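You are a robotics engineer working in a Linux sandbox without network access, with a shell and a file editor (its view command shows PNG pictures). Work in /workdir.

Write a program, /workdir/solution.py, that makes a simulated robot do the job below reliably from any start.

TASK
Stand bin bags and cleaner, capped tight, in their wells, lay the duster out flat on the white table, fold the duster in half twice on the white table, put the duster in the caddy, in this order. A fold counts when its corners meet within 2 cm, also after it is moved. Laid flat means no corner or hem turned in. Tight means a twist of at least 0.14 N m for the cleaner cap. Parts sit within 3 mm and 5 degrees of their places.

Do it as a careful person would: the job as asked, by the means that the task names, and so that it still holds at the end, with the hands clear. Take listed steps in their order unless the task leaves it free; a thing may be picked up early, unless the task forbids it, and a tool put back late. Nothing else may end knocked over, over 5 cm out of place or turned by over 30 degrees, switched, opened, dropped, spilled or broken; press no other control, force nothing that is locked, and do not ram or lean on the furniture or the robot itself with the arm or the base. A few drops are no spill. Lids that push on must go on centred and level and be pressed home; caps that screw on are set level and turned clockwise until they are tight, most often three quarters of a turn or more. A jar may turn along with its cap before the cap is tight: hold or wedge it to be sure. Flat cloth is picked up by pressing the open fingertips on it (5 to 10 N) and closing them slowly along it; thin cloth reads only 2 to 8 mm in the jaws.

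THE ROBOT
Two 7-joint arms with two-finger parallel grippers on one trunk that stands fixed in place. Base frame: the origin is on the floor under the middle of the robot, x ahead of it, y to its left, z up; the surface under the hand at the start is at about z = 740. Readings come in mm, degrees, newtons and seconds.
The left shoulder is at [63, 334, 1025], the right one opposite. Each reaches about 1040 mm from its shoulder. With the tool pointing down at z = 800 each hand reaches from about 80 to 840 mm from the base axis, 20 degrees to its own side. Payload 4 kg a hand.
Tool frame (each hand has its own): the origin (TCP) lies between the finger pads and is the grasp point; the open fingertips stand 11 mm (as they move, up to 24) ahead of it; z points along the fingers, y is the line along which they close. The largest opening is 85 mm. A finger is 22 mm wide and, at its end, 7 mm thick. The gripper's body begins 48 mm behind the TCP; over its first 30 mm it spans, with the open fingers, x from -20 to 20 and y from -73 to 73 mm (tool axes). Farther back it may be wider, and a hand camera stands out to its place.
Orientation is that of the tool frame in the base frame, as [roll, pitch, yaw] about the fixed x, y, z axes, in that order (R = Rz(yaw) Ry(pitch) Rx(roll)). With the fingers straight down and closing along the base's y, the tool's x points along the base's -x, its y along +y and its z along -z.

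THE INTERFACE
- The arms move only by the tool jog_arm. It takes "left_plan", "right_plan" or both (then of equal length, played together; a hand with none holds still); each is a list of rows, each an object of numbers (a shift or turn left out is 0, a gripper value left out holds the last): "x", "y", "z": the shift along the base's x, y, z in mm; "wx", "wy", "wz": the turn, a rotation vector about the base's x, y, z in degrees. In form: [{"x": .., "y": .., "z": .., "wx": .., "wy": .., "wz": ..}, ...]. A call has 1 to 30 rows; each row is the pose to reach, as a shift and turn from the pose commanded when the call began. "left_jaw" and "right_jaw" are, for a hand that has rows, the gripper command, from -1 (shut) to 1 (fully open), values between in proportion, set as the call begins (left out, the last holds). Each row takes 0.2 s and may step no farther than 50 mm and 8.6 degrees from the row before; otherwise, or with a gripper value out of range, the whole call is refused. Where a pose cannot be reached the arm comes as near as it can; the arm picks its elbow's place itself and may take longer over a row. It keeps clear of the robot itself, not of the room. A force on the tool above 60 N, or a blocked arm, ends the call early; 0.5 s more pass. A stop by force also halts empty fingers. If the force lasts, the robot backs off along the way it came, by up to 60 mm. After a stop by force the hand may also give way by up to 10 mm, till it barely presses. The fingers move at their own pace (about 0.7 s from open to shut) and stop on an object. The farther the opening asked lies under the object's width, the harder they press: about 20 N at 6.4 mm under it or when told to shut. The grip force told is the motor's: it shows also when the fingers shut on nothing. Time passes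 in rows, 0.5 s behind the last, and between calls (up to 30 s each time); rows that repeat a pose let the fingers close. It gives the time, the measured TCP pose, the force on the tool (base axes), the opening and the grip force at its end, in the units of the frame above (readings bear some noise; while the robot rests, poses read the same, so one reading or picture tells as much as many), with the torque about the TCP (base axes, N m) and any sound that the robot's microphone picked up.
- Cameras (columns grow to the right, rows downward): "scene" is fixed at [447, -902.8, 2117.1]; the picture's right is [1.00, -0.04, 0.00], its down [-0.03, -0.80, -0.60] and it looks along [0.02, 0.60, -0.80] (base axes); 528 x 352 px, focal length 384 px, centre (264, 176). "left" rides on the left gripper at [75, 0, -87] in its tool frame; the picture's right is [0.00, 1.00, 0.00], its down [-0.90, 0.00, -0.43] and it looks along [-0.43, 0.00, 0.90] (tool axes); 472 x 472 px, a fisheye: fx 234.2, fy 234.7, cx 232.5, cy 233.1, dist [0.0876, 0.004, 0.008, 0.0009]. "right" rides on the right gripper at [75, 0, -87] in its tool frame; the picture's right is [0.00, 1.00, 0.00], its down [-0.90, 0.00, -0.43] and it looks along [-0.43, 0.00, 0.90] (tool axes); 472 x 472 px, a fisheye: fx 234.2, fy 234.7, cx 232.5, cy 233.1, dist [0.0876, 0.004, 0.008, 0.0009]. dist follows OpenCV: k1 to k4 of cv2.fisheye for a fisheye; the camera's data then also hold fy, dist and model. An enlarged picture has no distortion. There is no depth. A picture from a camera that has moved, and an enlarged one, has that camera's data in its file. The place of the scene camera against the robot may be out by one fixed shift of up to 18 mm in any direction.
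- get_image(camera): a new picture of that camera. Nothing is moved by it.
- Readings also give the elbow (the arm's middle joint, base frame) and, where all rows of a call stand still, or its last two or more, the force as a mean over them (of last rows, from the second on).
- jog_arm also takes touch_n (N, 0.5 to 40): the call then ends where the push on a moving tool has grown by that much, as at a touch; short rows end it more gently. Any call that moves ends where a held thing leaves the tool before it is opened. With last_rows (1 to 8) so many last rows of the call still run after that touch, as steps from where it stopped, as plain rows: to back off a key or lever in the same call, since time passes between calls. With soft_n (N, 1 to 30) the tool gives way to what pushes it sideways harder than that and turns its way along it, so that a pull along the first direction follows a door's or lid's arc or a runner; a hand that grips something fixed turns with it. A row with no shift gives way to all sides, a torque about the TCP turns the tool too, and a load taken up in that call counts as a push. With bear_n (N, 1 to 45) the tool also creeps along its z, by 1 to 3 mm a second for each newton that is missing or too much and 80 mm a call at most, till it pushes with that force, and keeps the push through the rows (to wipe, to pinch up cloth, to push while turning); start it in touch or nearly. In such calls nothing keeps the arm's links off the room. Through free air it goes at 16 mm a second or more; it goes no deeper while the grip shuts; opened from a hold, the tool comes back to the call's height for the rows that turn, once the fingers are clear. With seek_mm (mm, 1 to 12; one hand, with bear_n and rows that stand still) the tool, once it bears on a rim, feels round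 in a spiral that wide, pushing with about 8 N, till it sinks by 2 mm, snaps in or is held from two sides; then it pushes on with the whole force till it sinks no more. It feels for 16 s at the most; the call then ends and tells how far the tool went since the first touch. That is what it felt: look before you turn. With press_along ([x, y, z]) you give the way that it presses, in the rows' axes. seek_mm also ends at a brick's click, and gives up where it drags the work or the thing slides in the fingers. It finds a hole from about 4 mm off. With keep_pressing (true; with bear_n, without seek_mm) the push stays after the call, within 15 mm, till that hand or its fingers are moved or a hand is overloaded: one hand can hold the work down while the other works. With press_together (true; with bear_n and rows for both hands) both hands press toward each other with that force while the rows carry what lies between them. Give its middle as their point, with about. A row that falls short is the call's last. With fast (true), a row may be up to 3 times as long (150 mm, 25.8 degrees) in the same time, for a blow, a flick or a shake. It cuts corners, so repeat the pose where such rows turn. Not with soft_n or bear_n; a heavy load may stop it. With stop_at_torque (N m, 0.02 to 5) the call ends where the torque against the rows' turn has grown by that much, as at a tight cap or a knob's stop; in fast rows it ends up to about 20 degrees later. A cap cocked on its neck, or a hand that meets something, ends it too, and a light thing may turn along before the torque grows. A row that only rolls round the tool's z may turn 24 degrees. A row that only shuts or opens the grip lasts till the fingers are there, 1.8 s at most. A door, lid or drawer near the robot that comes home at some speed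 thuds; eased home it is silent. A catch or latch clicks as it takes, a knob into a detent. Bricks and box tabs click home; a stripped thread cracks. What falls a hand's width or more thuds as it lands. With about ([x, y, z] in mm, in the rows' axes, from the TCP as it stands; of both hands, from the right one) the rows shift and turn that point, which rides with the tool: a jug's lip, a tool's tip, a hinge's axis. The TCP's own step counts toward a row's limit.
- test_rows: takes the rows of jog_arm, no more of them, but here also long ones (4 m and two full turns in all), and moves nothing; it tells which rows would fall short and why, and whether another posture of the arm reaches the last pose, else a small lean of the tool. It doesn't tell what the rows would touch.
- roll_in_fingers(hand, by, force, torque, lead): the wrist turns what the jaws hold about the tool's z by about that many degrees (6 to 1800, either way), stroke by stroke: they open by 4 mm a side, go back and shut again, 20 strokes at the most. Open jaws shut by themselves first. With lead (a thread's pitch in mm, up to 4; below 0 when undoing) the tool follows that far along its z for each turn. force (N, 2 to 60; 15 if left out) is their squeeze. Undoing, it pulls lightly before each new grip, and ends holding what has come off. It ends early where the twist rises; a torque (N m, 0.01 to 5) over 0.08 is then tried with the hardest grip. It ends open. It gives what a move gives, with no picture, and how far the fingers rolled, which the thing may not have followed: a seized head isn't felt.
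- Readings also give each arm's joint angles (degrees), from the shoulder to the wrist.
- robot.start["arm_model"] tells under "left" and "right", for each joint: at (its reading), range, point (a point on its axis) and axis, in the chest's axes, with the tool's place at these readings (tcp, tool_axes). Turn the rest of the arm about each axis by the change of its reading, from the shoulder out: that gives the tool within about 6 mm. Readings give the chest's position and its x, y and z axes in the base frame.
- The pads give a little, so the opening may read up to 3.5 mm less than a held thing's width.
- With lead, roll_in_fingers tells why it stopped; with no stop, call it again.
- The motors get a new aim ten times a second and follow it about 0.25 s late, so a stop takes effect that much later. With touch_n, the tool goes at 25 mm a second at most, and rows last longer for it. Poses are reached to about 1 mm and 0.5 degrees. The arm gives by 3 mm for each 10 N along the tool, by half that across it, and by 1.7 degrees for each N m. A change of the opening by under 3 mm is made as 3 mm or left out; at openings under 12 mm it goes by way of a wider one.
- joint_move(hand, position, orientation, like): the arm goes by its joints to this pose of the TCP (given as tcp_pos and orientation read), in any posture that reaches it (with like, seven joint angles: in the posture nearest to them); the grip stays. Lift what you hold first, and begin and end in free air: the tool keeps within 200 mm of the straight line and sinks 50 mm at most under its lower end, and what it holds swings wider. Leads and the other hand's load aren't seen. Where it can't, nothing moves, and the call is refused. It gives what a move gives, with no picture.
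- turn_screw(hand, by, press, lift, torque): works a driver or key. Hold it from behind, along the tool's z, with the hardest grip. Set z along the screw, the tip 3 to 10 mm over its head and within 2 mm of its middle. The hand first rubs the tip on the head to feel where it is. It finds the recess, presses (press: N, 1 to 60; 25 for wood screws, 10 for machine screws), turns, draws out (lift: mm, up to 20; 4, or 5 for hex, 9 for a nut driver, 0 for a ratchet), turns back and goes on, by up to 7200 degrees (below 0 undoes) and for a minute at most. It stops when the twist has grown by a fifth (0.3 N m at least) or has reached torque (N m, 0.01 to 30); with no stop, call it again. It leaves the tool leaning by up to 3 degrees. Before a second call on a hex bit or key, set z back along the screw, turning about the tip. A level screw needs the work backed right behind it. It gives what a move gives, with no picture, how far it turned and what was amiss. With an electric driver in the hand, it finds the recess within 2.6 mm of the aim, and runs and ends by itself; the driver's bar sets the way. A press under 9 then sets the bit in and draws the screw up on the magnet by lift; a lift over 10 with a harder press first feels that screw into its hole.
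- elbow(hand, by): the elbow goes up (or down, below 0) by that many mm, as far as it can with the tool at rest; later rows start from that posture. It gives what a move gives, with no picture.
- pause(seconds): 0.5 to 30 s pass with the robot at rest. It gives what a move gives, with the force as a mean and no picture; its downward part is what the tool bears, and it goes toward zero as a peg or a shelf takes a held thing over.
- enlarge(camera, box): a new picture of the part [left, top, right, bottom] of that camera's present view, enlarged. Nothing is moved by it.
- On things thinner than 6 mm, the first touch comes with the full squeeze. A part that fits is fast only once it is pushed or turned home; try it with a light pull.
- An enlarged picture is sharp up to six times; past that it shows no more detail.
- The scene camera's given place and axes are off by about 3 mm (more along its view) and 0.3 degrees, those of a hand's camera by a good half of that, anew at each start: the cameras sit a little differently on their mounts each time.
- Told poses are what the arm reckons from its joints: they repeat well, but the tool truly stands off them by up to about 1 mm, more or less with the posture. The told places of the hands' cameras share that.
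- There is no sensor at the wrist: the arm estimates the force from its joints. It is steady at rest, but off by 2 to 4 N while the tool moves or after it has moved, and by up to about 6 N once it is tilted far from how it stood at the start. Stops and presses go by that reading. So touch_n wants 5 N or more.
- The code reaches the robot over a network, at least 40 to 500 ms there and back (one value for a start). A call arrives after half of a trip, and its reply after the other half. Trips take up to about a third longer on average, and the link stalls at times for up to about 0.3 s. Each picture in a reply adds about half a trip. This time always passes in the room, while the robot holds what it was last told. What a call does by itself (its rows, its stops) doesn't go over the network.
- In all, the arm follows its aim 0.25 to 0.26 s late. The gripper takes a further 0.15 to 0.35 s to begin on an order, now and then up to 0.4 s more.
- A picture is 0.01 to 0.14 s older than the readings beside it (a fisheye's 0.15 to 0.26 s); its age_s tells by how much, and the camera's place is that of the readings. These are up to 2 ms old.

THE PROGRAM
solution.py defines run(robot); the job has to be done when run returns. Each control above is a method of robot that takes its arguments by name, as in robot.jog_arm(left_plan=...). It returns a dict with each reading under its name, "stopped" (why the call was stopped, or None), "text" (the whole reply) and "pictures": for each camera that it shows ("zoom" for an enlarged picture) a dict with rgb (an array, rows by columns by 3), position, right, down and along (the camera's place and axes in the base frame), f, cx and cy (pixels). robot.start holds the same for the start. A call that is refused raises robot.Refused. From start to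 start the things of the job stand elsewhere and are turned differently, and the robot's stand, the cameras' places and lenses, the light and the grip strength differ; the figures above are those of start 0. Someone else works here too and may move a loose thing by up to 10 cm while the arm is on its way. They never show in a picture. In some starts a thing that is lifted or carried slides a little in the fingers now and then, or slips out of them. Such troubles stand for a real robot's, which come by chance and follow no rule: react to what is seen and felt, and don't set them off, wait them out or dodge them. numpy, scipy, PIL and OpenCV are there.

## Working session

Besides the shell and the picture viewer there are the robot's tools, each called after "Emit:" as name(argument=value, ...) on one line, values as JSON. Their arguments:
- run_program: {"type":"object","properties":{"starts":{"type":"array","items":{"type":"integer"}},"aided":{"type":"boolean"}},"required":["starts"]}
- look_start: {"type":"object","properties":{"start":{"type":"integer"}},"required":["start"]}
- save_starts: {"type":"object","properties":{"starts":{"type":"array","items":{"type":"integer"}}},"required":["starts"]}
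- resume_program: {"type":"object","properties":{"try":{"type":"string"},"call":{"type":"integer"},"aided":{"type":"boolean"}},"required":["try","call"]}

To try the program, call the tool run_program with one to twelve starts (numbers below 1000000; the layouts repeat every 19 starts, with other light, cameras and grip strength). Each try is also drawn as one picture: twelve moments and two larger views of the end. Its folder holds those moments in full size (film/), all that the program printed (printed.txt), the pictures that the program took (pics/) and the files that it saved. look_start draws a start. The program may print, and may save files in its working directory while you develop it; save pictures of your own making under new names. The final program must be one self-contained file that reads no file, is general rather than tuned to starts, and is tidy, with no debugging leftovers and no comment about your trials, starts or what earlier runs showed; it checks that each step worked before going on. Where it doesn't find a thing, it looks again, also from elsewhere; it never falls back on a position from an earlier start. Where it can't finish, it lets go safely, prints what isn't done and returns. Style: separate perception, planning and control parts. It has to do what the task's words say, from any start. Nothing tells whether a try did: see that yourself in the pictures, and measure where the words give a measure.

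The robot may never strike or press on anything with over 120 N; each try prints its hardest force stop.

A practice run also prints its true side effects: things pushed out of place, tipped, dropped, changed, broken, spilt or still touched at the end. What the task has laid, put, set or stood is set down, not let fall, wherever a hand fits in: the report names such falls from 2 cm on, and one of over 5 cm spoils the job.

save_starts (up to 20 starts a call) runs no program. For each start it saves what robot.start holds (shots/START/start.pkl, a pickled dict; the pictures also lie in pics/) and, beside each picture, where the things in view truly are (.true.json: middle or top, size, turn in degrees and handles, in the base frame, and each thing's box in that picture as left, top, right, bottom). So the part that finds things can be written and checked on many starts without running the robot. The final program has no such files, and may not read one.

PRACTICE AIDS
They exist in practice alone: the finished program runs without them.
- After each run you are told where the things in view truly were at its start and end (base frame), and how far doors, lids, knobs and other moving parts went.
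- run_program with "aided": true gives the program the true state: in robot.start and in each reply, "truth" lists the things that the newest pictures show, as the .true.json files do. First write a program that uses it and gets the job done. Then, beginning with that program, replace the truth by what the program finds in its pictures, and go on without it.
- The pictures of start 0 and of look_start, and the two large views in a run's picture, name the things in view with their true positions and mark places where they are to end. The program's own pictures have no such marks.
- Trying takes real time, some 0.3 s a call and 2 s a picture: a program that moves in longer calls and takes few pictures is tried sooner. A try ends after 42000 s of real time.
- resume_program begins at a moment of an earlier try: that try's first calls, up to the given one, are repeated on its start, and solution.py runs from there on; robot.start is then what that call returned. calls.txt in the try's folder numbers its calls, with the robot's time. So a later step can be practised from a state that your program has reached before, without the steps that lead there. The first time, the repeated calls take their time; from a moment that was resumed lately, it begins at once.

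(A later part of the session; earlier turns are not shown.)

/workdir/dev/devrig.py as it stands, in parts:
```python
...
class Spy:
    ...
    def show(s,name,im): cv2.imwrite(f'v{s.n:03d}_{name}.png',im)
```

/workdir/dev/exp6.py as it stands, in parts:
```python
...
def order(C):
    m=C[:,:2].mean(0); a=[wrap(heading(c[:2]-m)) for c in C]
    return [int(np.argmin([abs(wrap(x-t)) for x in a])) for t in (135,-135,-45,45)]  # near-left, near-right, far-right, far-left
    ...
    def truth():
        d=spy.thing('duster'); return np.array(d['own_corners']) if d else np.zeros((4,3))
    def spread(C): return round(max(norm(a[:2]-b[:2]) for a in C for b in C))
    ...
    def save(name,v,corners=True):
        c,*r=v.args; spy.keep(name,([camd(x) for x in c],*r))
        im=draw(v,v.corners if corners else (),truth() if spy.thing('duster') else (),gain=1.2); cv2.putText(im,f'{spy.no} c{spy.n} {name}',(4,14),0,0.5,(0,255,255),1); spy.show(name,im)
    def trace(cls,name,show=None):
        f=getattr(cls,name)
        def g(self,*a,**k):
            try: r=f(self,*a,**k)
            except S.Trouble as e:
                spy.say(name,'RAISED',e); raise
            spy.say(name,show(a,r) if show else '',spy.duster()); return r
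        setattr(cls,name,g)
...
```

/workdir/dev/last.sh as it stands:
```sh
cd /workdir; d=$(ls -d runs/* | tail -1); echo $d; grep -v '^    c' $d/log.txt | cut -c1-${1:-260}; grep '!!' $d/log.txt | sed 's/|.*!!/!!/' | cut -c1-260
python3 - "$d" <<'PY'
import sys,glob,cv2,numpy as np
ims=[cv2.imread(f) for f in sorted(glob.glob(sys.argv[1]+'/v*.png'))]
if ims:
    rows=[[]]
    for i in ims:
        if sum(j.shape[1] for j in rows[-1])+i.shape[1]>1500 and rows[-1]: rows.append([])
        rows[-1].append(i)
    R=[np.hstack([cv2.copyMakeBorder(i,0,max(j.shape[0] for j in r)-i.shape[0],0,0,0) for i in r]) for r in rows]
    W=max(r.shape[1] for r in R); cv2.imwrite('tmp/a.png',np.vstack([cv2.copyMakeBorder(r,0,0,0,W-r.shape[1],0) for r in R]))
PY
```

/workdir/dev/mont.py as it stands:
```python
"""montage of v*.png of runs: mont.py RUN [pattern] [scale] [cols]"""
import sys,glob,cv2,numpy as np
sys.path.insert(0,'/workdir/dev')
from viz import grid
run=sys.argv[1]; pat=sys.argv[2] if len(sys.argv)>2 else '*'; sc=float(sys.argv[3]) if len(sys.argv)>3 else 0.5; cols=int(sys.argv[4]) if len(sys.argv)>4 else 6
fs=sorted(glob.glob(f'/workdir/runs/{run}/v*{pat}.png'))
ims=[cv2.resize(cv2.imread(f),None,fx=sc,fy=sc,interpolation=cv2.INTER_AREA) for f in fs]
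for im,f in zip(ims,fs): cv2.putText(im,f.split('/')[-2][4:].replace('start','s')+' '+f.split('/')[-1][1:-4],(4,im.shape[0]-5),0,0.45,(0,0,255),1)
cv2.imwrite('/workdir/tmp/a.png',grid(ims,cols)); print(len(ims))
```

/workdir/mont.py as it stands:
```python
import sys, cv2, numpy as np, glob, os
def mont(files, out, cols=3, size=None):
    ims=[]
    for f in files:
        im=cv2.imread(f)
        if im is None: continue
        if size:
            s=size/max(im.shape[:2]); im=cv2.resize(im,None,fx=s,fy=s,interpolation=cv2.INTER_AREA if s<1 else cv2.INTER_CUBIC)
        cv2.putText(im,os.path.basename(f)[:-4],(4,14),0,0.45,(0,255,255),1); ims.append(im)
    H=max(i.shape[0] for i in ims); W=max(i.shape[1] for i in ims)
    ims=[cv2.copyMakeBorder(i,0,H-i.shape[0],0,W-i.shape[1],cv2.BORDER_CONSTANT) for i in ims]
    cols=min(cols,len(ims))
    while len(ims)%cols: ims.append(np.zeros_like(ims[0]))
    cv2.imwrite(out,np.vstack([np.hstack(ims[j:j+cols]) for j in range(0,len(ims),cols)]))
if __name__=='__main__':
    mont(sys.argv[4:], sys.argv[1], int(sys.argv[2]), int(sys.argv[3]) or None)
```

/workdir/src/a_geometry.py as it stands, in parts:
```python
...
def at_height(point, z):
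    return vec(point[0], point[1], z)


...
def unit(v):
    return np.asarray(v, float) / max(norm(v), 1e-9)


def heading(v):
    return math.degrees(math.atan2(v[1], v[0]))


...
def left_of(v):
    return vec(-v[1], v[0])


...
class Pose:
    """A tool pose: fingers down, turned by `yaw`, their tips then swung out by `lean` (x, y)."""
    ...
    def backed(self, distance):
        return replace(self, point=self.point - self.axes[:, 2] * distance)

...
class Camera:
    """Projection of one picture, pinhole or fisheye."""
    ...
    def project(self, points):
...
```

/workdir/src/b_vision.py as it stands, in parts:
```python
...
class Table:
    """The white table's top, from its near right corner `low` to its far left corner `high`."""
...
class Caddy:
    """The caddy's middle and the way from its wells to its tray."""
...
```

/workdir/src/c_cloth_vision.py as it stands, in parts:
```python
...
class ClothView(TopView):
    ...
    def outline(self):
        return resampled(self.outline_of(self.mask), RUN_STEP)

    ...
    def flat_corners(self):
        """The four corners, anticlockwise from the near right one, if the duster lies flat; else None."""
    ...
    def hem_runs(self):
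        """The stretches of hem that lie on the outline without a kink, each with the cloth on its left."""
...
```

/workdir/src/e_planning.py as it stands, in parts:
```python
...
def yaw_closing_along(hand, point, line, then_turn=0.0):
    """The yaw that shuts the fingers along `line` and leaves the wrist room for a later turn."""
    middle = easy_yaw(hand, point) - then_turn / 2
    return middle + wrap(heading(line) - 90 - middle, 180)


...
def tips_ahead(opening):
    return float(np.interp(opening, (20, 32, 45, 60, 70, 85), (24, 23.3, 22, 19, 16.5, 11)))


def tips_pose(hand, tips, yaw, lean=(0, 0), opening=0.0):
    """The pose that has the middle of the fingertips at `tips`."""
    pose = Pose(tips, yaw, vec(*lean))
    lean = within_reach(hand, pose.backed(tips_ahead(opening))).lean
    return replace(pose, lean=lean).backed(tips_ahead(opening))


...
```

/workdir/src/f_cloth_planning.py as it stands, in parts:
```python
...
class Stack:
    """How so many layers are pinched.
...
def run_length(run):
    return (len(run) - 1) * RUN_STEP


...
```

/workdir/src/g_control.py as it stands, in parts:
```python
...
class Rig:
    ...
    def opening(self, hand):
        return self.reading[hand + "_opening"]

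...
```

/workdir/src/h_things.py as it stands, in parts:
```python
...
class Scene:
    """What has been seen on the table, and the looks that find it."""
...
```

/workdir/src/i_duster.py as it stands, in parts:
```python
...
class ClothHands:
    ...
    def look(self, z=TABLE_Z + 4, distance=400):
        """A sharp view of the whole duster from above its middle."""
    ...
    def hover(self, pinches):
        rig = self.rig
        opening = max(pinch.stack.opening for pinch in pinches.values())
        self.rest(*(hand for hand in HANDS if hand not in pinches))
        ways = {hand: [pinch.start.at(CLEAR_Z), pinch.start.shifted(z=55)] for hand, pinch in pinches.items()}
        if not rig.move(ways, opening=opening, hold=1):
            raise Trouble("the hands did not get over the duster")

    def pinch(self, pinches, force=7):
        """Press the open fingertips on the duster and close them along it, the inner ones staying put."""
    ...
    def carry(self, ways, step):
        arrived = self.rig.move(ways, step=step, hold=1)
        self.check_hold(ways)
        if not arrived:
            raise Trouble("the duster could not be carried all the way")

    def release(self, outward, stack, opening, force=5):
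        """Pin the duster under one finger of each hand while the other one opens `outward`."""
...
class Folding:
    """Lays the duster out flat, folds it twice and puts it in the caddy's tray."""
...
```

View /workdir/tmp/a.png

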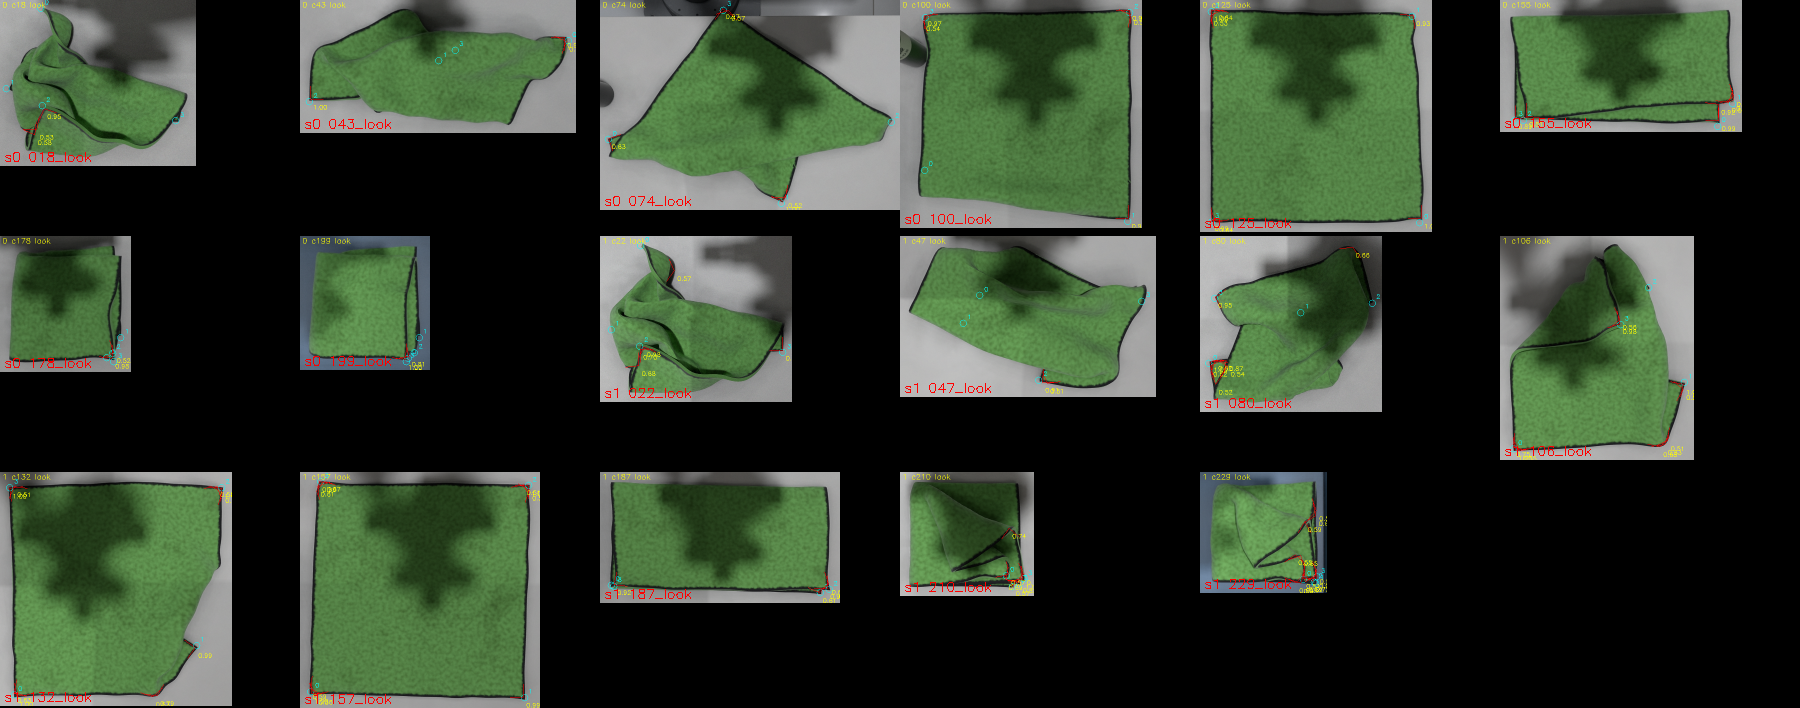

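```bash
cd /workdir && for d in runs/038_start3 runs/038_start4; do echo $d; grep -v '^    c' $d/log.txt | grep -v -e '] carry' -e '] release' | cut -c1-200; grep '!!' $d/log.txt | sed 's/|.*!!/!!/' | cut -c1-200; done; python3 dev/mont.py '038_start[34]' '*' 0.5 6
```

```text
runs/038_start3
[8 t=22 r=24] Table(low=array([ 194., -558.]), high=array([774., 642.])) Caddy(middle=array([ 467.75, -270.75]), to_tray=array([6.123234e-17, 1.000000e+00]))
[22 t=34 r=41] look area 0.34 runs [54, 48, 42, 38, 34] corners 7 [[269,266,758],[385,249,749],[390,304,790],[366,487,743]] open=0.32 top=801
[29 t=48 r=96] pinch {'left': ([347.0, 439.0], -83, 187, 1, 6.9)} [[269,266,759],[385,249,749],[390,306,790],[359,455,747]] open=0.3 top=801
[37 t=66 r=208] _trail  [[399,113,771],[453,142,743],[584,217,743],[444,344,744]] open=0.38 top=789
[47 t=78 r=229] look area 0.37 runs [214, 80, 38, 32] corners 5 [[399,113,771],[453,142,743],[584,217,743],[444,344,744]] open=0.38 top=789
[56 t=98 r=287] pinch {'left': ([441.0, 287.0], -111, 159, 1, 6.0)} [[399,115,771],[453,143,743],[582,234,743],[422,301,746]] open=0.32 top=790
[64 t=115 r=388] _trail  [[470,91,746],[438,-5,751],[478,254,743],[458,348,743]] open=0.46 top=783
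[72 t=126 r=401] look area 0.47 runs [218, 126, 60, 44] corners 3 [[470,91,746],[438,-5,751],[478,254,743],[458,348,743]] open=0.46 top=783
[81 t=148 r=456] pinch {'left': ([408.0, 35.0], 147, 57, 1, 3.2)} [[461,88,743],[401,29,773],[478,254,743],[458,348,743]] open=0.43 top=783
[89 t=169 r=572] _trail  [[402,205,743],[431,338,753],[340,183,743],[464,-58,743]] open=0.65 top=770
[101 t=181 r=596] look area 0.67 runs [230, 158, 144, 68] corners 2 [[402,205,743],[431,338,753],[340,183,743],[464,-58,743]] open=0.65 top=770
[108 t=196 r=664] pinch {'left': ([447.0, 290.0], -44, 226, 1, 3.2), 'right': ([331.0, 150.0], -43, 227, 1, 7.1)} [[406,196,743],[464,306,772],[353,167,744],[463,-59,743]] open=0.56 top=783
[116 t=214 r=792] _spread span 182 side 1 turn 40 [[620,188,747],[324,212,749],[361,27,743],[595,-105,750]] open=0.92 top=763
[126 t=231 r=820] look area 0.95 runs [300, 300, 228, 146] corners 5 [[620,188,747],[324,212,749],[361,27,743],[595,-105,750]] open=0.92 top=763
[133 t=249 r=881] pinch {'left': ([571.0, 167.0], 179, 89, 1, 3.6), 'right': ([553.0, -80.0], 175, 85, 1, 5.2)} [[569,186,768],[330,210,749],[364,23,743],[551,-97,759]] open=0.79 top=771
[141 t=267 r=991] _spread span 252 side -1 turn 4 [[585,218,749],[289,197,748],[321,-99,749],[599,-69,743]] open=0.99 top=755
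[151 t=278 r=1014] look area 1.02 runs [300, 300, 290, 284] corners 7 [[585,218,749],[289,197,748],[321,-99,749],[599,-69,743]] open=0.99 top=755
[151 t=278 r=1014] FLAT [[318.0, -100.0], [595.0, -68.0], [581.0, 218.0], [288.0, 196.0]] [[585,218,749],[289,197,748],[321,-99,749],[599,-69,743]] open=0.99 top=755
[153 t=286 r=1027] sight ('left', 'moved', [3.0, -2.0], 'err', [2.0, -3.0]) [[585,218,749],[289,197,748],[320,-100,746],[599,-69,743]] open=0.99 top=755
[154 t=286 r=1028] sight ('right', 'moved', [1.0, 6.0], 'err', [-1.0, 6.0]) [[585,218,749],[289,197,748],[320,-100,746],[599,-69,743]] open=0.99 top=755
[163 t=299 r=1055] pinch RAISED the duster is not between the fingers
[163 t=299 r=1055] Traceback (most recent call last):
  File "/workdir/dev/exp6.py", line 30, in run
    exec(TRIALS,{**globals(),**locals()})
    ~~~~^^^^^^^^^^^^^^^^^^^^^^^^^^^^^^^^^
  File "<string>", line 16, in <module>
  File "/workdir/src/i_duster.py", line 199, in fold_first
    hands.pinch(pinches())
    ~~~~~~~~~~~^^^^^^^^^^^
  File "/workdir/dev/exp6.py", line 24, in g
    try: r=f(self,*a,**k)
           ~^^^^^^^^^^^^^
  File "/workdir/src/i_duster.py", line 71, in pinch
    self.check_hold(pinches)
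    ~~~~~~~~~~~~~~~^^^^^^^^^
  File "/workdir/src/i_duster.py", line 83, in check_hold
    raise Trouble("the duster is not between the fingers")
sol.Trouble: the duster is not between the fingers

    c155 t=288.0 jog_arm  !! stops so far: 1, the hardest at 60 N | stopped in row 2 (right hand): the force on the tool passed its limit at 60 N (the readings are from after the stop); the commanded 
    c156 t=289.5 jog_arm bear_n=7 press_along=[0, 0, -1] !! stops so far: 1, the hardest at 60 N # [[585,218,749],[289,197,748],[320,-100,743],[599,-69,743]] open=0.99 top=755
    c157 t=291.0 jog_arm bear_n=7 press_along=[0, 0, -1] !! stops so far: 1, the hardest at 60 N # [[585,218,749],[289,197,748],[320,-100,743],[599,-69,743]] open=0.99 top=755
    c158 t=292.6 jog_arm bear_n=7 press_along=[0, 0, -1] !! stops so far: 1, the hardest at 60 N # [[585,218,749],[289,197,748],[320,-100,743],[599,-69,743]] open=0.99 top=755
    c159 t=294.1 jog_arm bear_n=7 press_along=[0, 0, -1] !! stops so far: 1, the hardest at 60 N # [[585,218,749],[289,197,748],[320,-100,743],[599,-69,743]] open=0.99 top=755
    c160 t=295.4 jog_arm left_jaw=-0.14 right_jaw=-0.14 bear_n=7 press_along=[0, 0, -1] !! stops so far: 1, the hardest at 60 N # [[585,218,749],[289,197,748],[320,-100,743],[599,-69,743]] open=0.99 t
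    c161 t=296.8 jog_arm left_jaw=-0.5 right_jaw=-0.5 bear_n=7 press_along=[0, 0, -1] !! stops so far: 1, the hardest at 60 N # [[585,218,749],[289,197,748],[320,-100,743],[599,-69,743]] open=0.99 top
    c162 t=298.1 jog_arm left_jaw=-1.0 right_jaw=-1.0 bear_n=7 press_along=[0, 0, -1] !! stops so far: 1, the hardest at 60 N # [[585,218,749],[289,197,748],[320,-100,743],[599,-69,743]] open=0.99 top
    c163 t=299.3 jog_arm  !! stops so far: 1, the hardest at 60 N # [[585,218,749],[289,197,748],[320,-100,743],[599,-69,743]] open=0.99 top=755
runs/038_start4
[8 t=22 r=24] Table(low=array([ 402., -560.]), high=array([982., 640.])) Caddy(middle=array([ 667.5, -272. ]), to_tray=array([6.123234e-17, 1.000000e+00]))
[18 t=29 r=34] look area 0.34 runs [92, 84, 68, 66, 64, 40, 40, 38] corners 5 [[586,439,751],[661,276,745],[685,309,791],[766,504,743]] open=0.33 top=800
[25 t=41 r=74] pinch {'left': ([590.0, 393.0], -113, 157, 1, 3.6)} [[562,401,769],[664,274,745],[686,308,791],[766,504,743]] open=0.32 top=799
[33 t=58 r=154] _trail  [[546,332,753],[559,114,743],[579,-5,745],[548,202,743]] open=0.51 top=782
[45 t=67 r=173] look area 0.54 runs [134, 106, 72, 64] corners 1 [[546,332,753],[559,114,743],[579,-5,745],[548,202,743]] open=0.51 top=782
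[54 t=85 r=220] pinch {'left': ([579.0, 297.0], -20, 250, 1, 6.0)} [[584,314,764],[559,114,743],[579,-5,745],[549,202,743]] open=0.49 top=781
[62 t=101 r=301] _trail  [[530,340,746],[547,117,751],[465,29,744],[522,190,743]] open=0.5 top=779
[70 t=111 r=317] look area 0.53 runs [148, 78, 48] corners 3 [[530,340,746],[547,117,751],[465,29,744],[522,190,743]] open=0.5 top=779
[79 t=128 r=371] pinch {'left': ([546.0, 294.0], -42, 228, 1, 4.8)} [[559,310,755],[547,118,751],[466,29,744],[521,190,743]] open=0.47 top=779
[87 t=145 r=450] _trail  [[522,340,745],[538,122,747],[513,22,743],[523,172,743]] open=0.53 top=779
[99 t=156 r=465] look area 0.56 runs [164, 144, 72] corners 2 [[522,340,745],[538,122,747],[513,22,743],[523,172,743]] open=0.53 top=779
[108 t=173 r=518] pinch {'left': ([545.0, 296.0], -33, 237, 1, 4.4)} [[554,315,752],[537,122,747],[513,22,743],[523,171,743]] open=0.49 top=778
[116 t=190 r=612] _trail  [[541,347,743],[544,148,765],[502,85,743],[557,176,743]] open=0.46 top=776
[126 t=200 r=635] look area 0.48 runs [204, 108, 72, 70] corners 2 [[541,347,743],[544,148,765],[502,85,743],[557,176,743]] open=0.46 top=776
[133 t=215 r=712] pinch {'left': ([515.0, 302.0], -146, 304, 1, 3.2), 'right': ([587.0, 164.0], -146, 124, 1, 6.0)} [[503,315,749],[549,145,768],[501,81,743],[548,169,742]] open=0.39 top=776
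[141 t=232 r=830] _spread span 156 side -1 turn -27 [[688,194,750],[399,165,743],[422,-62,758],[624,11,743]] open=0.83 top=766
[151 t=246 r=849] look area 0.88 runs [296, 242, 200, 158] corners 2 [[688,194,750],[399,165,743],[422,-62,758],[624,11,743]] open=0.83 top=766
[158 t=261 r=912] pinch {'left': ([669.0, 142.0], -84, 186, 1, 4.8), 'right': ([425.0, 121.0], -83, 187, 1, 4.4)} [[686,144,749],[406,118,752],[422,-63,758],[623,10,743]] open=0.71 top=770
[166 t=279 r=1030] _spread span 248 side 1 turn 85 [[430,222,748],[448,-69,743],[727,-70,743],[725,229,743]] open=1.0 top=758
[176 t=294 r=1056] look area 1.04 runs [302, 300, 292, 280] corners 8 [[430,222,748],[448,-69,743],[727,-70,743],[725,229,743]] open=1.0 top=758
[183 t=310 r=1114] pinch {'left': ([679.0, 204.0], 180, 90, 1, 4.4), 'right': ([681.0, -46.0], 177, 87, 1, 4.0)} [[435,225,749],[448,-69,743],[678,-52,773],[677,228,752]] open=0.89 top=773
[191 t=326 r=1229] _spread span 252 side -1 turn -1 [[411,221,746],[418,-69,757],[713,-67,748],[705,221,743]] open=0.99 top=758
[201 t=339 r=1251] look area 1.05 runs [298, 298, 294, 272] corners 8 [[411,221,746],[418,-69,757],[713,-67,748],[705,221,743]] open=0.99 top=758
[208 t=355 r=1307] pinch {'left': ([452.0, 201.0], 4, 94, 1, 4.4), 'right': ([458.0, -50.0], 0, 90, 1, 5.6)} [[449,222,750],[456,-67,765],[708,-70,747],[702,223,743]] open=0.88 top=770
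[217 t=373 r=1433] _spread span 250 side 1 turn -1 [[432,219,747],[445,-67,749],[725,-78,747],[725,218,743]] open=1.0 top=759
[227 t=384 r=1454] look area 1.05 runs [300, 298, 298, 290] corners 8 [[432,219,747],[445,-67,749],[725,-78,747],[725,218,743]] open=1.0 top=759
[227 t=384 r=1454] FLAT [[434.0, -67.0], [722.0, -81.0], [723.0, 217.0], [428.0, 217.0]] [[432,219,747],[445,-67,749],[725,-78,747],[725,218,743]] open=1.0 top=759
[229 t=390 r=1462] sight ('left', 'moved', [4.0, -3.0], 'err', [1.0, -5.0]) [[432,219,747],[445,-67,749],[725,-78,747],[725,218,743]] open=1.0 top=759
[230 t=390 r=1463] sight ('right', None) [[432,219,747],[445,-67,749],[725,-78,747],[725,218,743]] open=1.0 top=759
[230 t=390 r=1463] Traceback (most recent call last):
  File "/workdir/dev/exp6.py", line 30, in run
    exec(TRIALS,{**globals(),**locals()})
    ~~~~^^^^^^^^^^^^^^^^^^^^^^^^^^^^^^^^^
  File "<string>", line 16, in <module>
  File "/workdir/src/i_duster.py", line 197, in fold_first
    raise Trouble("the duster no longer lies where it was seen")
sol.Trouble: the duster no longer lies where it was seen

15
```

View /workdir/tmp/a.png

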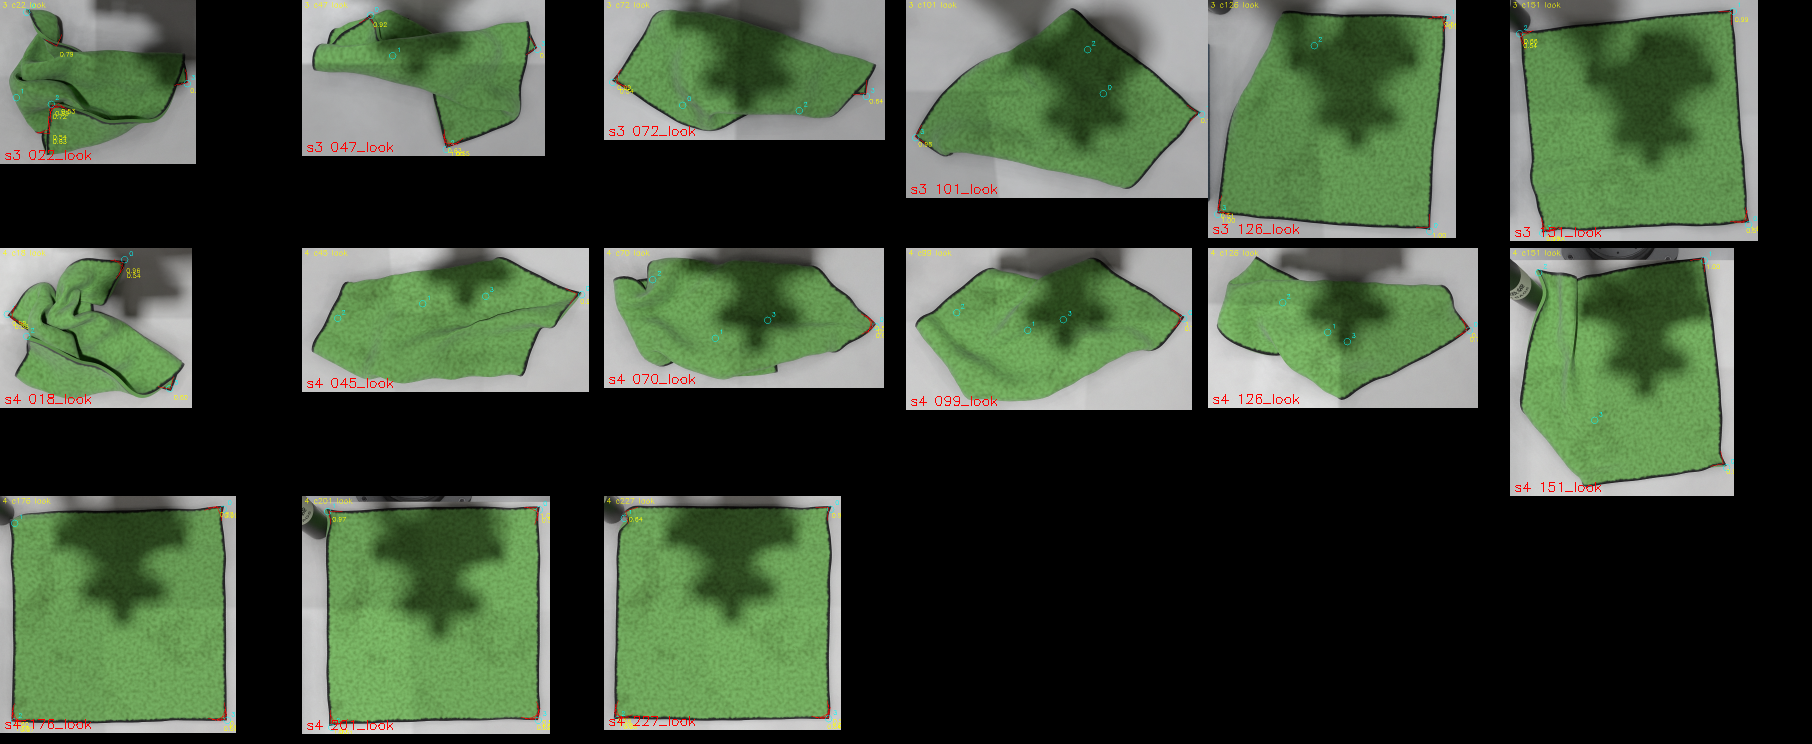

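```bash
cd /workdir && sed -n 144,160p runs/038_start1/calls.txt | cut -c1-160; grep -E '^    c(14[0-9]|15[0-9]) ' runs/038_start1/log.txt | cut -c1-330
```

```text
144 307.7 s jog_arm
145 309.5 s jog_arm
146 310.8 s jog_arm
147 312.4 s jog_arm
148 313.8 s jog_arm
149 317.1 s joint_move
150 318.6 s jog_arm
151 323.4 s joint_move
152 324.7 s jog_arm
153 325.1 s get_image
154 325.8 s enlarge
155 326.5 s enlarge
156 327.1 s enlarge
157 327.6 s enlarge
158 334.3 s jog_arm
159 334.7 s enlarge
160 335.4 s enlarge
    c140 t=300.3 jog_arm  |l n=30 p=[429.6,98.9,799.3] f=[-0.2,-0.1,0.1] tz=-0.2 o=4.0 g=43.9 j=[13,40,-28,106,28,40,32] |r n=30 p=[429.4,-151.7,799.5] f=[-1.3,0.4,0.3] tz=0.15 o=4.0 g=43.6 j=[36,35,15,113,-16,34,-100] # [[641,-181,744],[643,113,750],[428,119,775],[427,-172,784]] open=0.77 top=799
    c141 t=302.1 jog_arm  |l n=5 p=[353.8,99.5,773.0] f=[0.6,-0.9,-0.7] tz=-0.05 o=4.0 g=43.8 j=[21,38,-24,120,32,29,22] |r n=5 p=[354.1,-151.7,774.1] f=[-0.8,0.5,-0.1] tz=0.01 o=4.0 g=43.9 j=[40,33,13,126,-19,22,-102] # [[608,-185,744],[615,113,750],[352,119,748],[352,-172,758]] open=0.92 top=773
    c142 t=303.9 jog_arm bear_n=5 press_along=[0, 0, -1] |l n=4 p=[354.1,99.1,767.4] f=[-0.8,1.2,4.4] tz=-0.05 o=4.0 g=43.8 j=[22,39,-23,120,32,28,21] |r n=4 p=[354.1,-151.7,768.9] f=[-1.0,1.3,2.2] tz=0.19 o=4.0 g=44.0 j=[40,34,12,126,-20,21,-101] # [[608,-185,744],[615,113,750],[353,119,743],[352,-172,753]] open=0.93 top=768
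    c143 t=305.8 jog_arm left_jaw=-0.44 right_jaw=-0.44 bear_n=5 press_along=[0, 0, -1] |l n=3 p=[345.3,98.5,766.8] f=[2.1,-0.7,4.3] tz=-0.1 o=24.5 g=1.0 j=[23,38,-22,121,32,26,20] |r n=3 p=[344.9,-151.3,767.5] f=[-0.7,-1.0,3.4] tz=0.02 o=24.5 g=1.3 j=[41,34,12,128,-20,20,-102] # [[608,-185,744],[615,112,750],[337,116,743],[335,
    c144 t=307.7 jog_arm left_jaw=-0.01 right_jaw=-0.01 bear_n=5 press_along=[0, 0, -1] |l n=3 p=[334.9,99.1,765.1] f=[1.4,-1.2,4.4] tz=-0.03 o=42.8 g=1.6 j=[24,38,-22,123,33,25,18] |r n=3 p=[335.7,-152.2,765.7] f=[-1.5,1.2,3.9] tz=-0.03 o=42.8 g=0.8 j=[41,34,11,129,-21,18,-102] # [[608,-185,744],[615,112,750],[320,120,743],[318
    c145 t=309.5 jog_arm left_jaw=0.41 right_jaw=0.41 bear_n=5 press_along=[0, 0, -1] |l n=3 p=[326.3,99.9,761.6] f=[2.0,-1.0,5.9] tz=-0.07 o=61.2 g=1.7 j=[25,38,-21,124,33,24,18] |r n=3 p=[326.7,-151.3,762.1] f=[1.0,-0.9,5.8] tz=-0.16 o=60.5 g=2.9 j=[42,34,11,131,-21,17,-102] # [[608,-185,744],[615,112,750],[321,122,743],[318,-
    c146 t=310.8 jog_arm  |l n=2 p=[325.1,100.5,774.1] f=[-1.7,0.2,-2.5] tz=-0.07 o=60.8 g=0.1 j=[23,37,-24,123,31,26,19] |r n=2 p=[324.4,-152.0,774.2] f=[-1.7,0.4,0.3] tz=-0.14 o=59.8 g=0.1 j=[43,32,13,130,-20,20,-103] # [[608,-184,744],[614,113,750],[319,121,743],[314,-171,743]] open=1.0 top=750
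    c147 t=312.4 jog_arm  |l n=3 p=[324.9,100.4,834.7] f=[-1.2,-0.3,-1.5] tz=-0.06 o=60.8 g=0.0 j=[17,29,-32,120,24,37,25] |r n=3 p=[324.6,-151.8,834.5] f=[-1.7,-0.3,0.0] tz=-0.07 o=59.8 g=0.1 j=[49,23,20,128,-15,32,-108] # [[608,-184,744],[614,113,750],[319,121,743],[314,-171,743]] open=1.0 top=750
    c148 t=313.8 jog_arm left_jaw=1.0 |l n=3 p=[324.8,100.5,960.4] f=[-1.0,0.0,-1.9] tz=-0.11 o=85.3 g=0.0 j=[8,16,-40,109,11,59,37] # [[608,-184,744],[614,113,750],[319,121,743],[314,-171,743]] open=1.0 top=750
    c149 t=317.1 joint_move hand=left |l n=0 p=[399.3,540.1,1050.2] f=[-0.7,-1.1,-0.6] tz=-0.02 o=85.3 g=0.1 j=[-35,13,-3,91,0,76,11] # [[608,-184,744],[614,113,750],[319,121,743],[314,-171,743]] open=1.0 top=750
    c150 t=318.6 jog_arm right_jaw=1.0 |r n=3 p=[324.3,-152.0,960.2] f=[-1.3,-0.8,-1.5] tz=-0.02 o=85.3 g=0.0 j=[55,8,24,116,-4,57,-119] # [[608,-184,744],[614,113,750],[319,121,743],[314,-171,743]] open=1.0 top=750
    c151 t=323.4 joint_move hand=right |r n=0 p=[381.1,-24.9,1057.0] f=[-2.5,-0.6,-2.3] tz=-0.05 o=85.3 g=0.0 j=[44,19,1,82,0,80,-43] # [[608,-184,744],[614,113,750],[319,121,743],[314,-171,743]] open=1.0 top=750
    c152 t=324.7 jog_arm  |r n=1 p=[381.0,-24.9,1057.0] f=[-2.5,-0.6,-2.3] tz=-0.05 o=85.3 g=0.1 j=[44,19,1,82,0,80,-43] # [[608,-184,744],[614,113,750],[319,121,743],[314,-171,743]] open=1.0 top=750
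    c158 t=334.3 jog_arm left_jaw=0.22 right_jaw=0.22 |l n=17 p=[337.1,97.9,821.2] f=[-1.0,-1.0,-0.6] tz=0.01 o=52.6 g=0.1 j=[49,28,12,120,-11,33,-118] |r n=17 p=[332.6,-151.4,821.8] f=[-1.7,0.5,-0.9] tz=0.04 o=52.6 g=0.0 j=[42,25,12,127,-11,29,-113] # [[608,-184,744],[614,113,750],[319,121,743],[314,-171,743]] open=1.0 top=750
```

```bash
cd /workdir && cat > dev/common.py <<'EOF'
rig=Rig(spy)
def looked(a,v):
    save('look',v); return f'area {v.area/DUSTER_SIDE**2:.2f} runs {[round(run_length(r)) for r in v.hem_runs()]} corners {len(v.corners)}'
trace(ClothHands,'look',looked)
trace(ClothHands,'pinch',lambda a,r:{h:(p.pin.round().tolist(),round(heading(p.inward)),round(p.yaw),p.stack.layers,rig.opening(h)) for h,p in a[0].items()})
trace(ClothHands,'carry'); trace(ClothHands,'release')
trace(Folding,'_spread',lambda a,r:f'span {a[0].span:.0f} side {a[0].side} turn {a[0].turn:.0f}'); trace(Folding,'_trail')
def snap(name,cam='scene',box=None):
    p=spy.enlarge(camera=cam,box=box)['pictures']['zoom'] if box else spy.get_image(camera=cam)['pictures'][cam]
    spy.show(name,np.ascontiguousarray(p['rgb'][...,::-1]))
def scene_zoom(name,point,half=45):
    c=Camera(spy.get_image(camera='scene')['pictures']['scene']); u,v=c.project(point)
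    snap(name,'scene',[int(u-half),int(v-half),int(u+half),int(v+half)])
EOF
cat > tmp/trials.py <<'EOF'
exec(open('/workdir/dev/common.py').read())
sc=Scene(rig); sc.table=Table(vec(250,-662),vec(830,538)); sc.caddy=Caddy(vec(521,-371),vec(0,1))
fo=Folding(rig,sc); hands=fo.hands; hands.centre=vec(460,-30)
class Ridge(Pinch):
    def pose(self,opening,z): return Pose(at_height(self.pin,z),self.yaw).backed(tips_ahead(opening))
c=hands.look().flat_corners(); ids=order(truth())
left=unit(c[3]+c[2]-c[0]-c[1]); ahead=-left_of(left)
P={'left':Ridge('left',(c[2]+c[3])/2-left*25,ahead,heading(left)+180,Stack(1,40,0,6)),'right':Ridge('right',(c[0]+c[1])/2+left*25,ahead,heading(left),Stack(1,40,0,6))}
hands.hover(P); hands.pinch(P); snap('ridge','left')
W=lambda stops:{h:[tips_pose(h,at_height(p.pin+ahead*a,TABLE_Z+z),p.yaw) for a,z in stops] for h,p in P.items()}
hands.carry(W([(0,80),(40,165)]),step=25); scene_zoom('hung',vec(480,-30,820)); snap('hung','left')
hands.carry(W([(40,130),(-60,36),(-100,12)]),step=20); snap('laid','left')
hands.release({h:-ahead for h in HANDS},SINGLE,60)
hands.centre=c.mean(0)-ahead*40
v=hands.look(z=TABLE_Z+9,distance=330); C=truth()[ids]; spy.say('FOLD1',(C[0]-C[3]).round(),(C[1]-C[2]).round())
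o=v.outline(); mid=(o.min(0)+o.max(0))/2
p=Ridge('right',mid,left,yaw_closing_along('right',mid,left),Stack(2,50,0,12)); P={'right':p}
hands.hover(P); hands.pinch(P,force=8); snap('ridge','right')
W=lambda stops:{h:[tips_pose(h,at_height(p.pin+left*a,TABLE_Z+z),p.yaw) for a,z in stops] for h,p in P.items()}
hands.carry(W([(0,80),(70,170)]),step=25); scene_zoom('hung',at_height(mid+left*70,820)); snap('hung','right')
hands.carry(W([(70,130),(-30,42),(-70,20)]),step=20); snap('laid','right')
hands.release({'right':-left},DOUBLE,60); hands.centre=mid
v=hands.look(z=TABLE_Z+16,distance=330); C=truth()[ids]; spy.say('FOLD2',(C-C[3]).round().astype(int).tolist(),spread(C))
EOF
```

```text
(no output)
```

Emit:
resume_program(try="038_start1", call=152, aided=true)

```text
start 1: the program ran to its end; ended at 427 s after 62 calls; force stops 0; side effects: bag roll on the floor; picture: runs/039_start1/film.png
truly, at the start (base frame, mm): cleaner bottle middle [336.0, -506.0, 810.0], turned 162.0 degrees; bin bag roll middle [316.0, -121.0, 800.0], turned 118.0 degrees; cleaner cap middle [328.0, -226.0, 750.0], turned -66.0 degrees; duster middle [457.0, 269.0, 761.0], its own corners [[342.0, 227.0, 769.0], [453.0, 182.0, 748.0], [472.0, 230.0, 788.0], [485.0, 421.0, 743.0]], 31% lying open; white table top [540.0, -60.0, 740.0], turned -90.0 degrees; caddy top [520.0, -330.0, 744.0], turned -90.0 degrees; rag middle [471.0, -829.0, 752.0], its own corners [[425.0, -764.0, 743.0], [420.0, -775.0, 749.0], [398.0, -780.0, 743.0], [413.0, -769.0, 758.0]], 31% lying open; order thirteen bag middle [660.0, -800.0, 868.0], turned -87.0 degrees; order fifteen bag middle [660.0, -925.0, 868.0], turned -85.0 degrees
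truly, at the end (base frame, mm): cleaner bottle middle [336.0, -506.0, 810.0], turned 162.0 degrees; cleaner cap middle [328.0, -226.0, 750.0], turned -66.0 degrees; duster middle [418.0, -53.0, 754.0], its own corners [[509.0, -21.0, 751.0], [466.0, 39.0, 761.0], [467.0, 33.0, 752.0], [473.0, 25.0, 743.0]], 28% lying open; white table top [540.0, -60.0, 740.0], turned -90.0 degrees; caddy top [520.0, -330.0, 744.0], turned -90.0 degrees
```

```bash
cd /workdir && sh dev/last.sh 220
```

```text
runs/039_start1
[8 t=328 r=16] look area 1.05 runs [302, 300, 300, 294] corners 9 [[608,-184,744],[614,113,750],[319,121,743],[314,-171,743]] open=1.0 top=750
[15 t=349 r=103] pinch {'left': ([468.0, 92.0], -1, 269, 1, 4.3), 'right': ([464.0, -152.0], -1, 89, 1, 4.0)} [[588,-183,743],[595,113,750],[343,121,743],[335,-173,743]] open=0.88 top=770
[17 t=352 r=133] carry  [[503,-182,775],[530,110,777],[500,118,774],[496,-178,775]] open=0.11 top=923
[21 t=357 r=187] carry  [[493,-182,748],[498,115,756],[483,118,751],[483,-177,743]] open=0.49 top=772
[28 t=368 r=275] release  [[492,-182,748],[497,115,757],[484,117,751],[483,-176,743]] open=0.53 top=760
[36 t=385 r=295] look area 0.54 runs [302, 154, 152] corners 5 [[492,-182,748],[497,115,757],[484,117,751],[483,-176,743]] open=0.53 top=760
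[36 t=385 r=295] FOLD1 [-13.   2.  -6.] [-9.  6. -5.]
[43 t=400 r=374] pinch {'right': ([422.0, -29.0], 89, 179, 2, 9.4)} [[506,-139,748],[490,93,757],[479,95,751],[495,-149,744]] open=0.43 top=788
[45 t=404 r=401] carry  [[509,18,803],[475,76,782],[473,60,774],[480,30,773]] open=0.12 top=930
[49 t=409 r=447] carry  [[508,-21,751],[462,42,761],[463,36,752],[470,25,743]] open=0.26 top=782
[56 t=420 r=541] release  [[509,-21,751],[466,39,761],[467,33,752],[473,25,743]] open=0.28 top=781
[62 t=425 r=551] look area 0.28 runs [144, 108, 60] corners 6 [[509,-21,751],[466,39,761],[467,33,752],[473,25,743]] open=0.28 top=781
[62 t=425 r=551] FOLD2 [[1, -6, -9], [7, -14, -18], [43, -60, -10], [0, 0, 0]] 74
```

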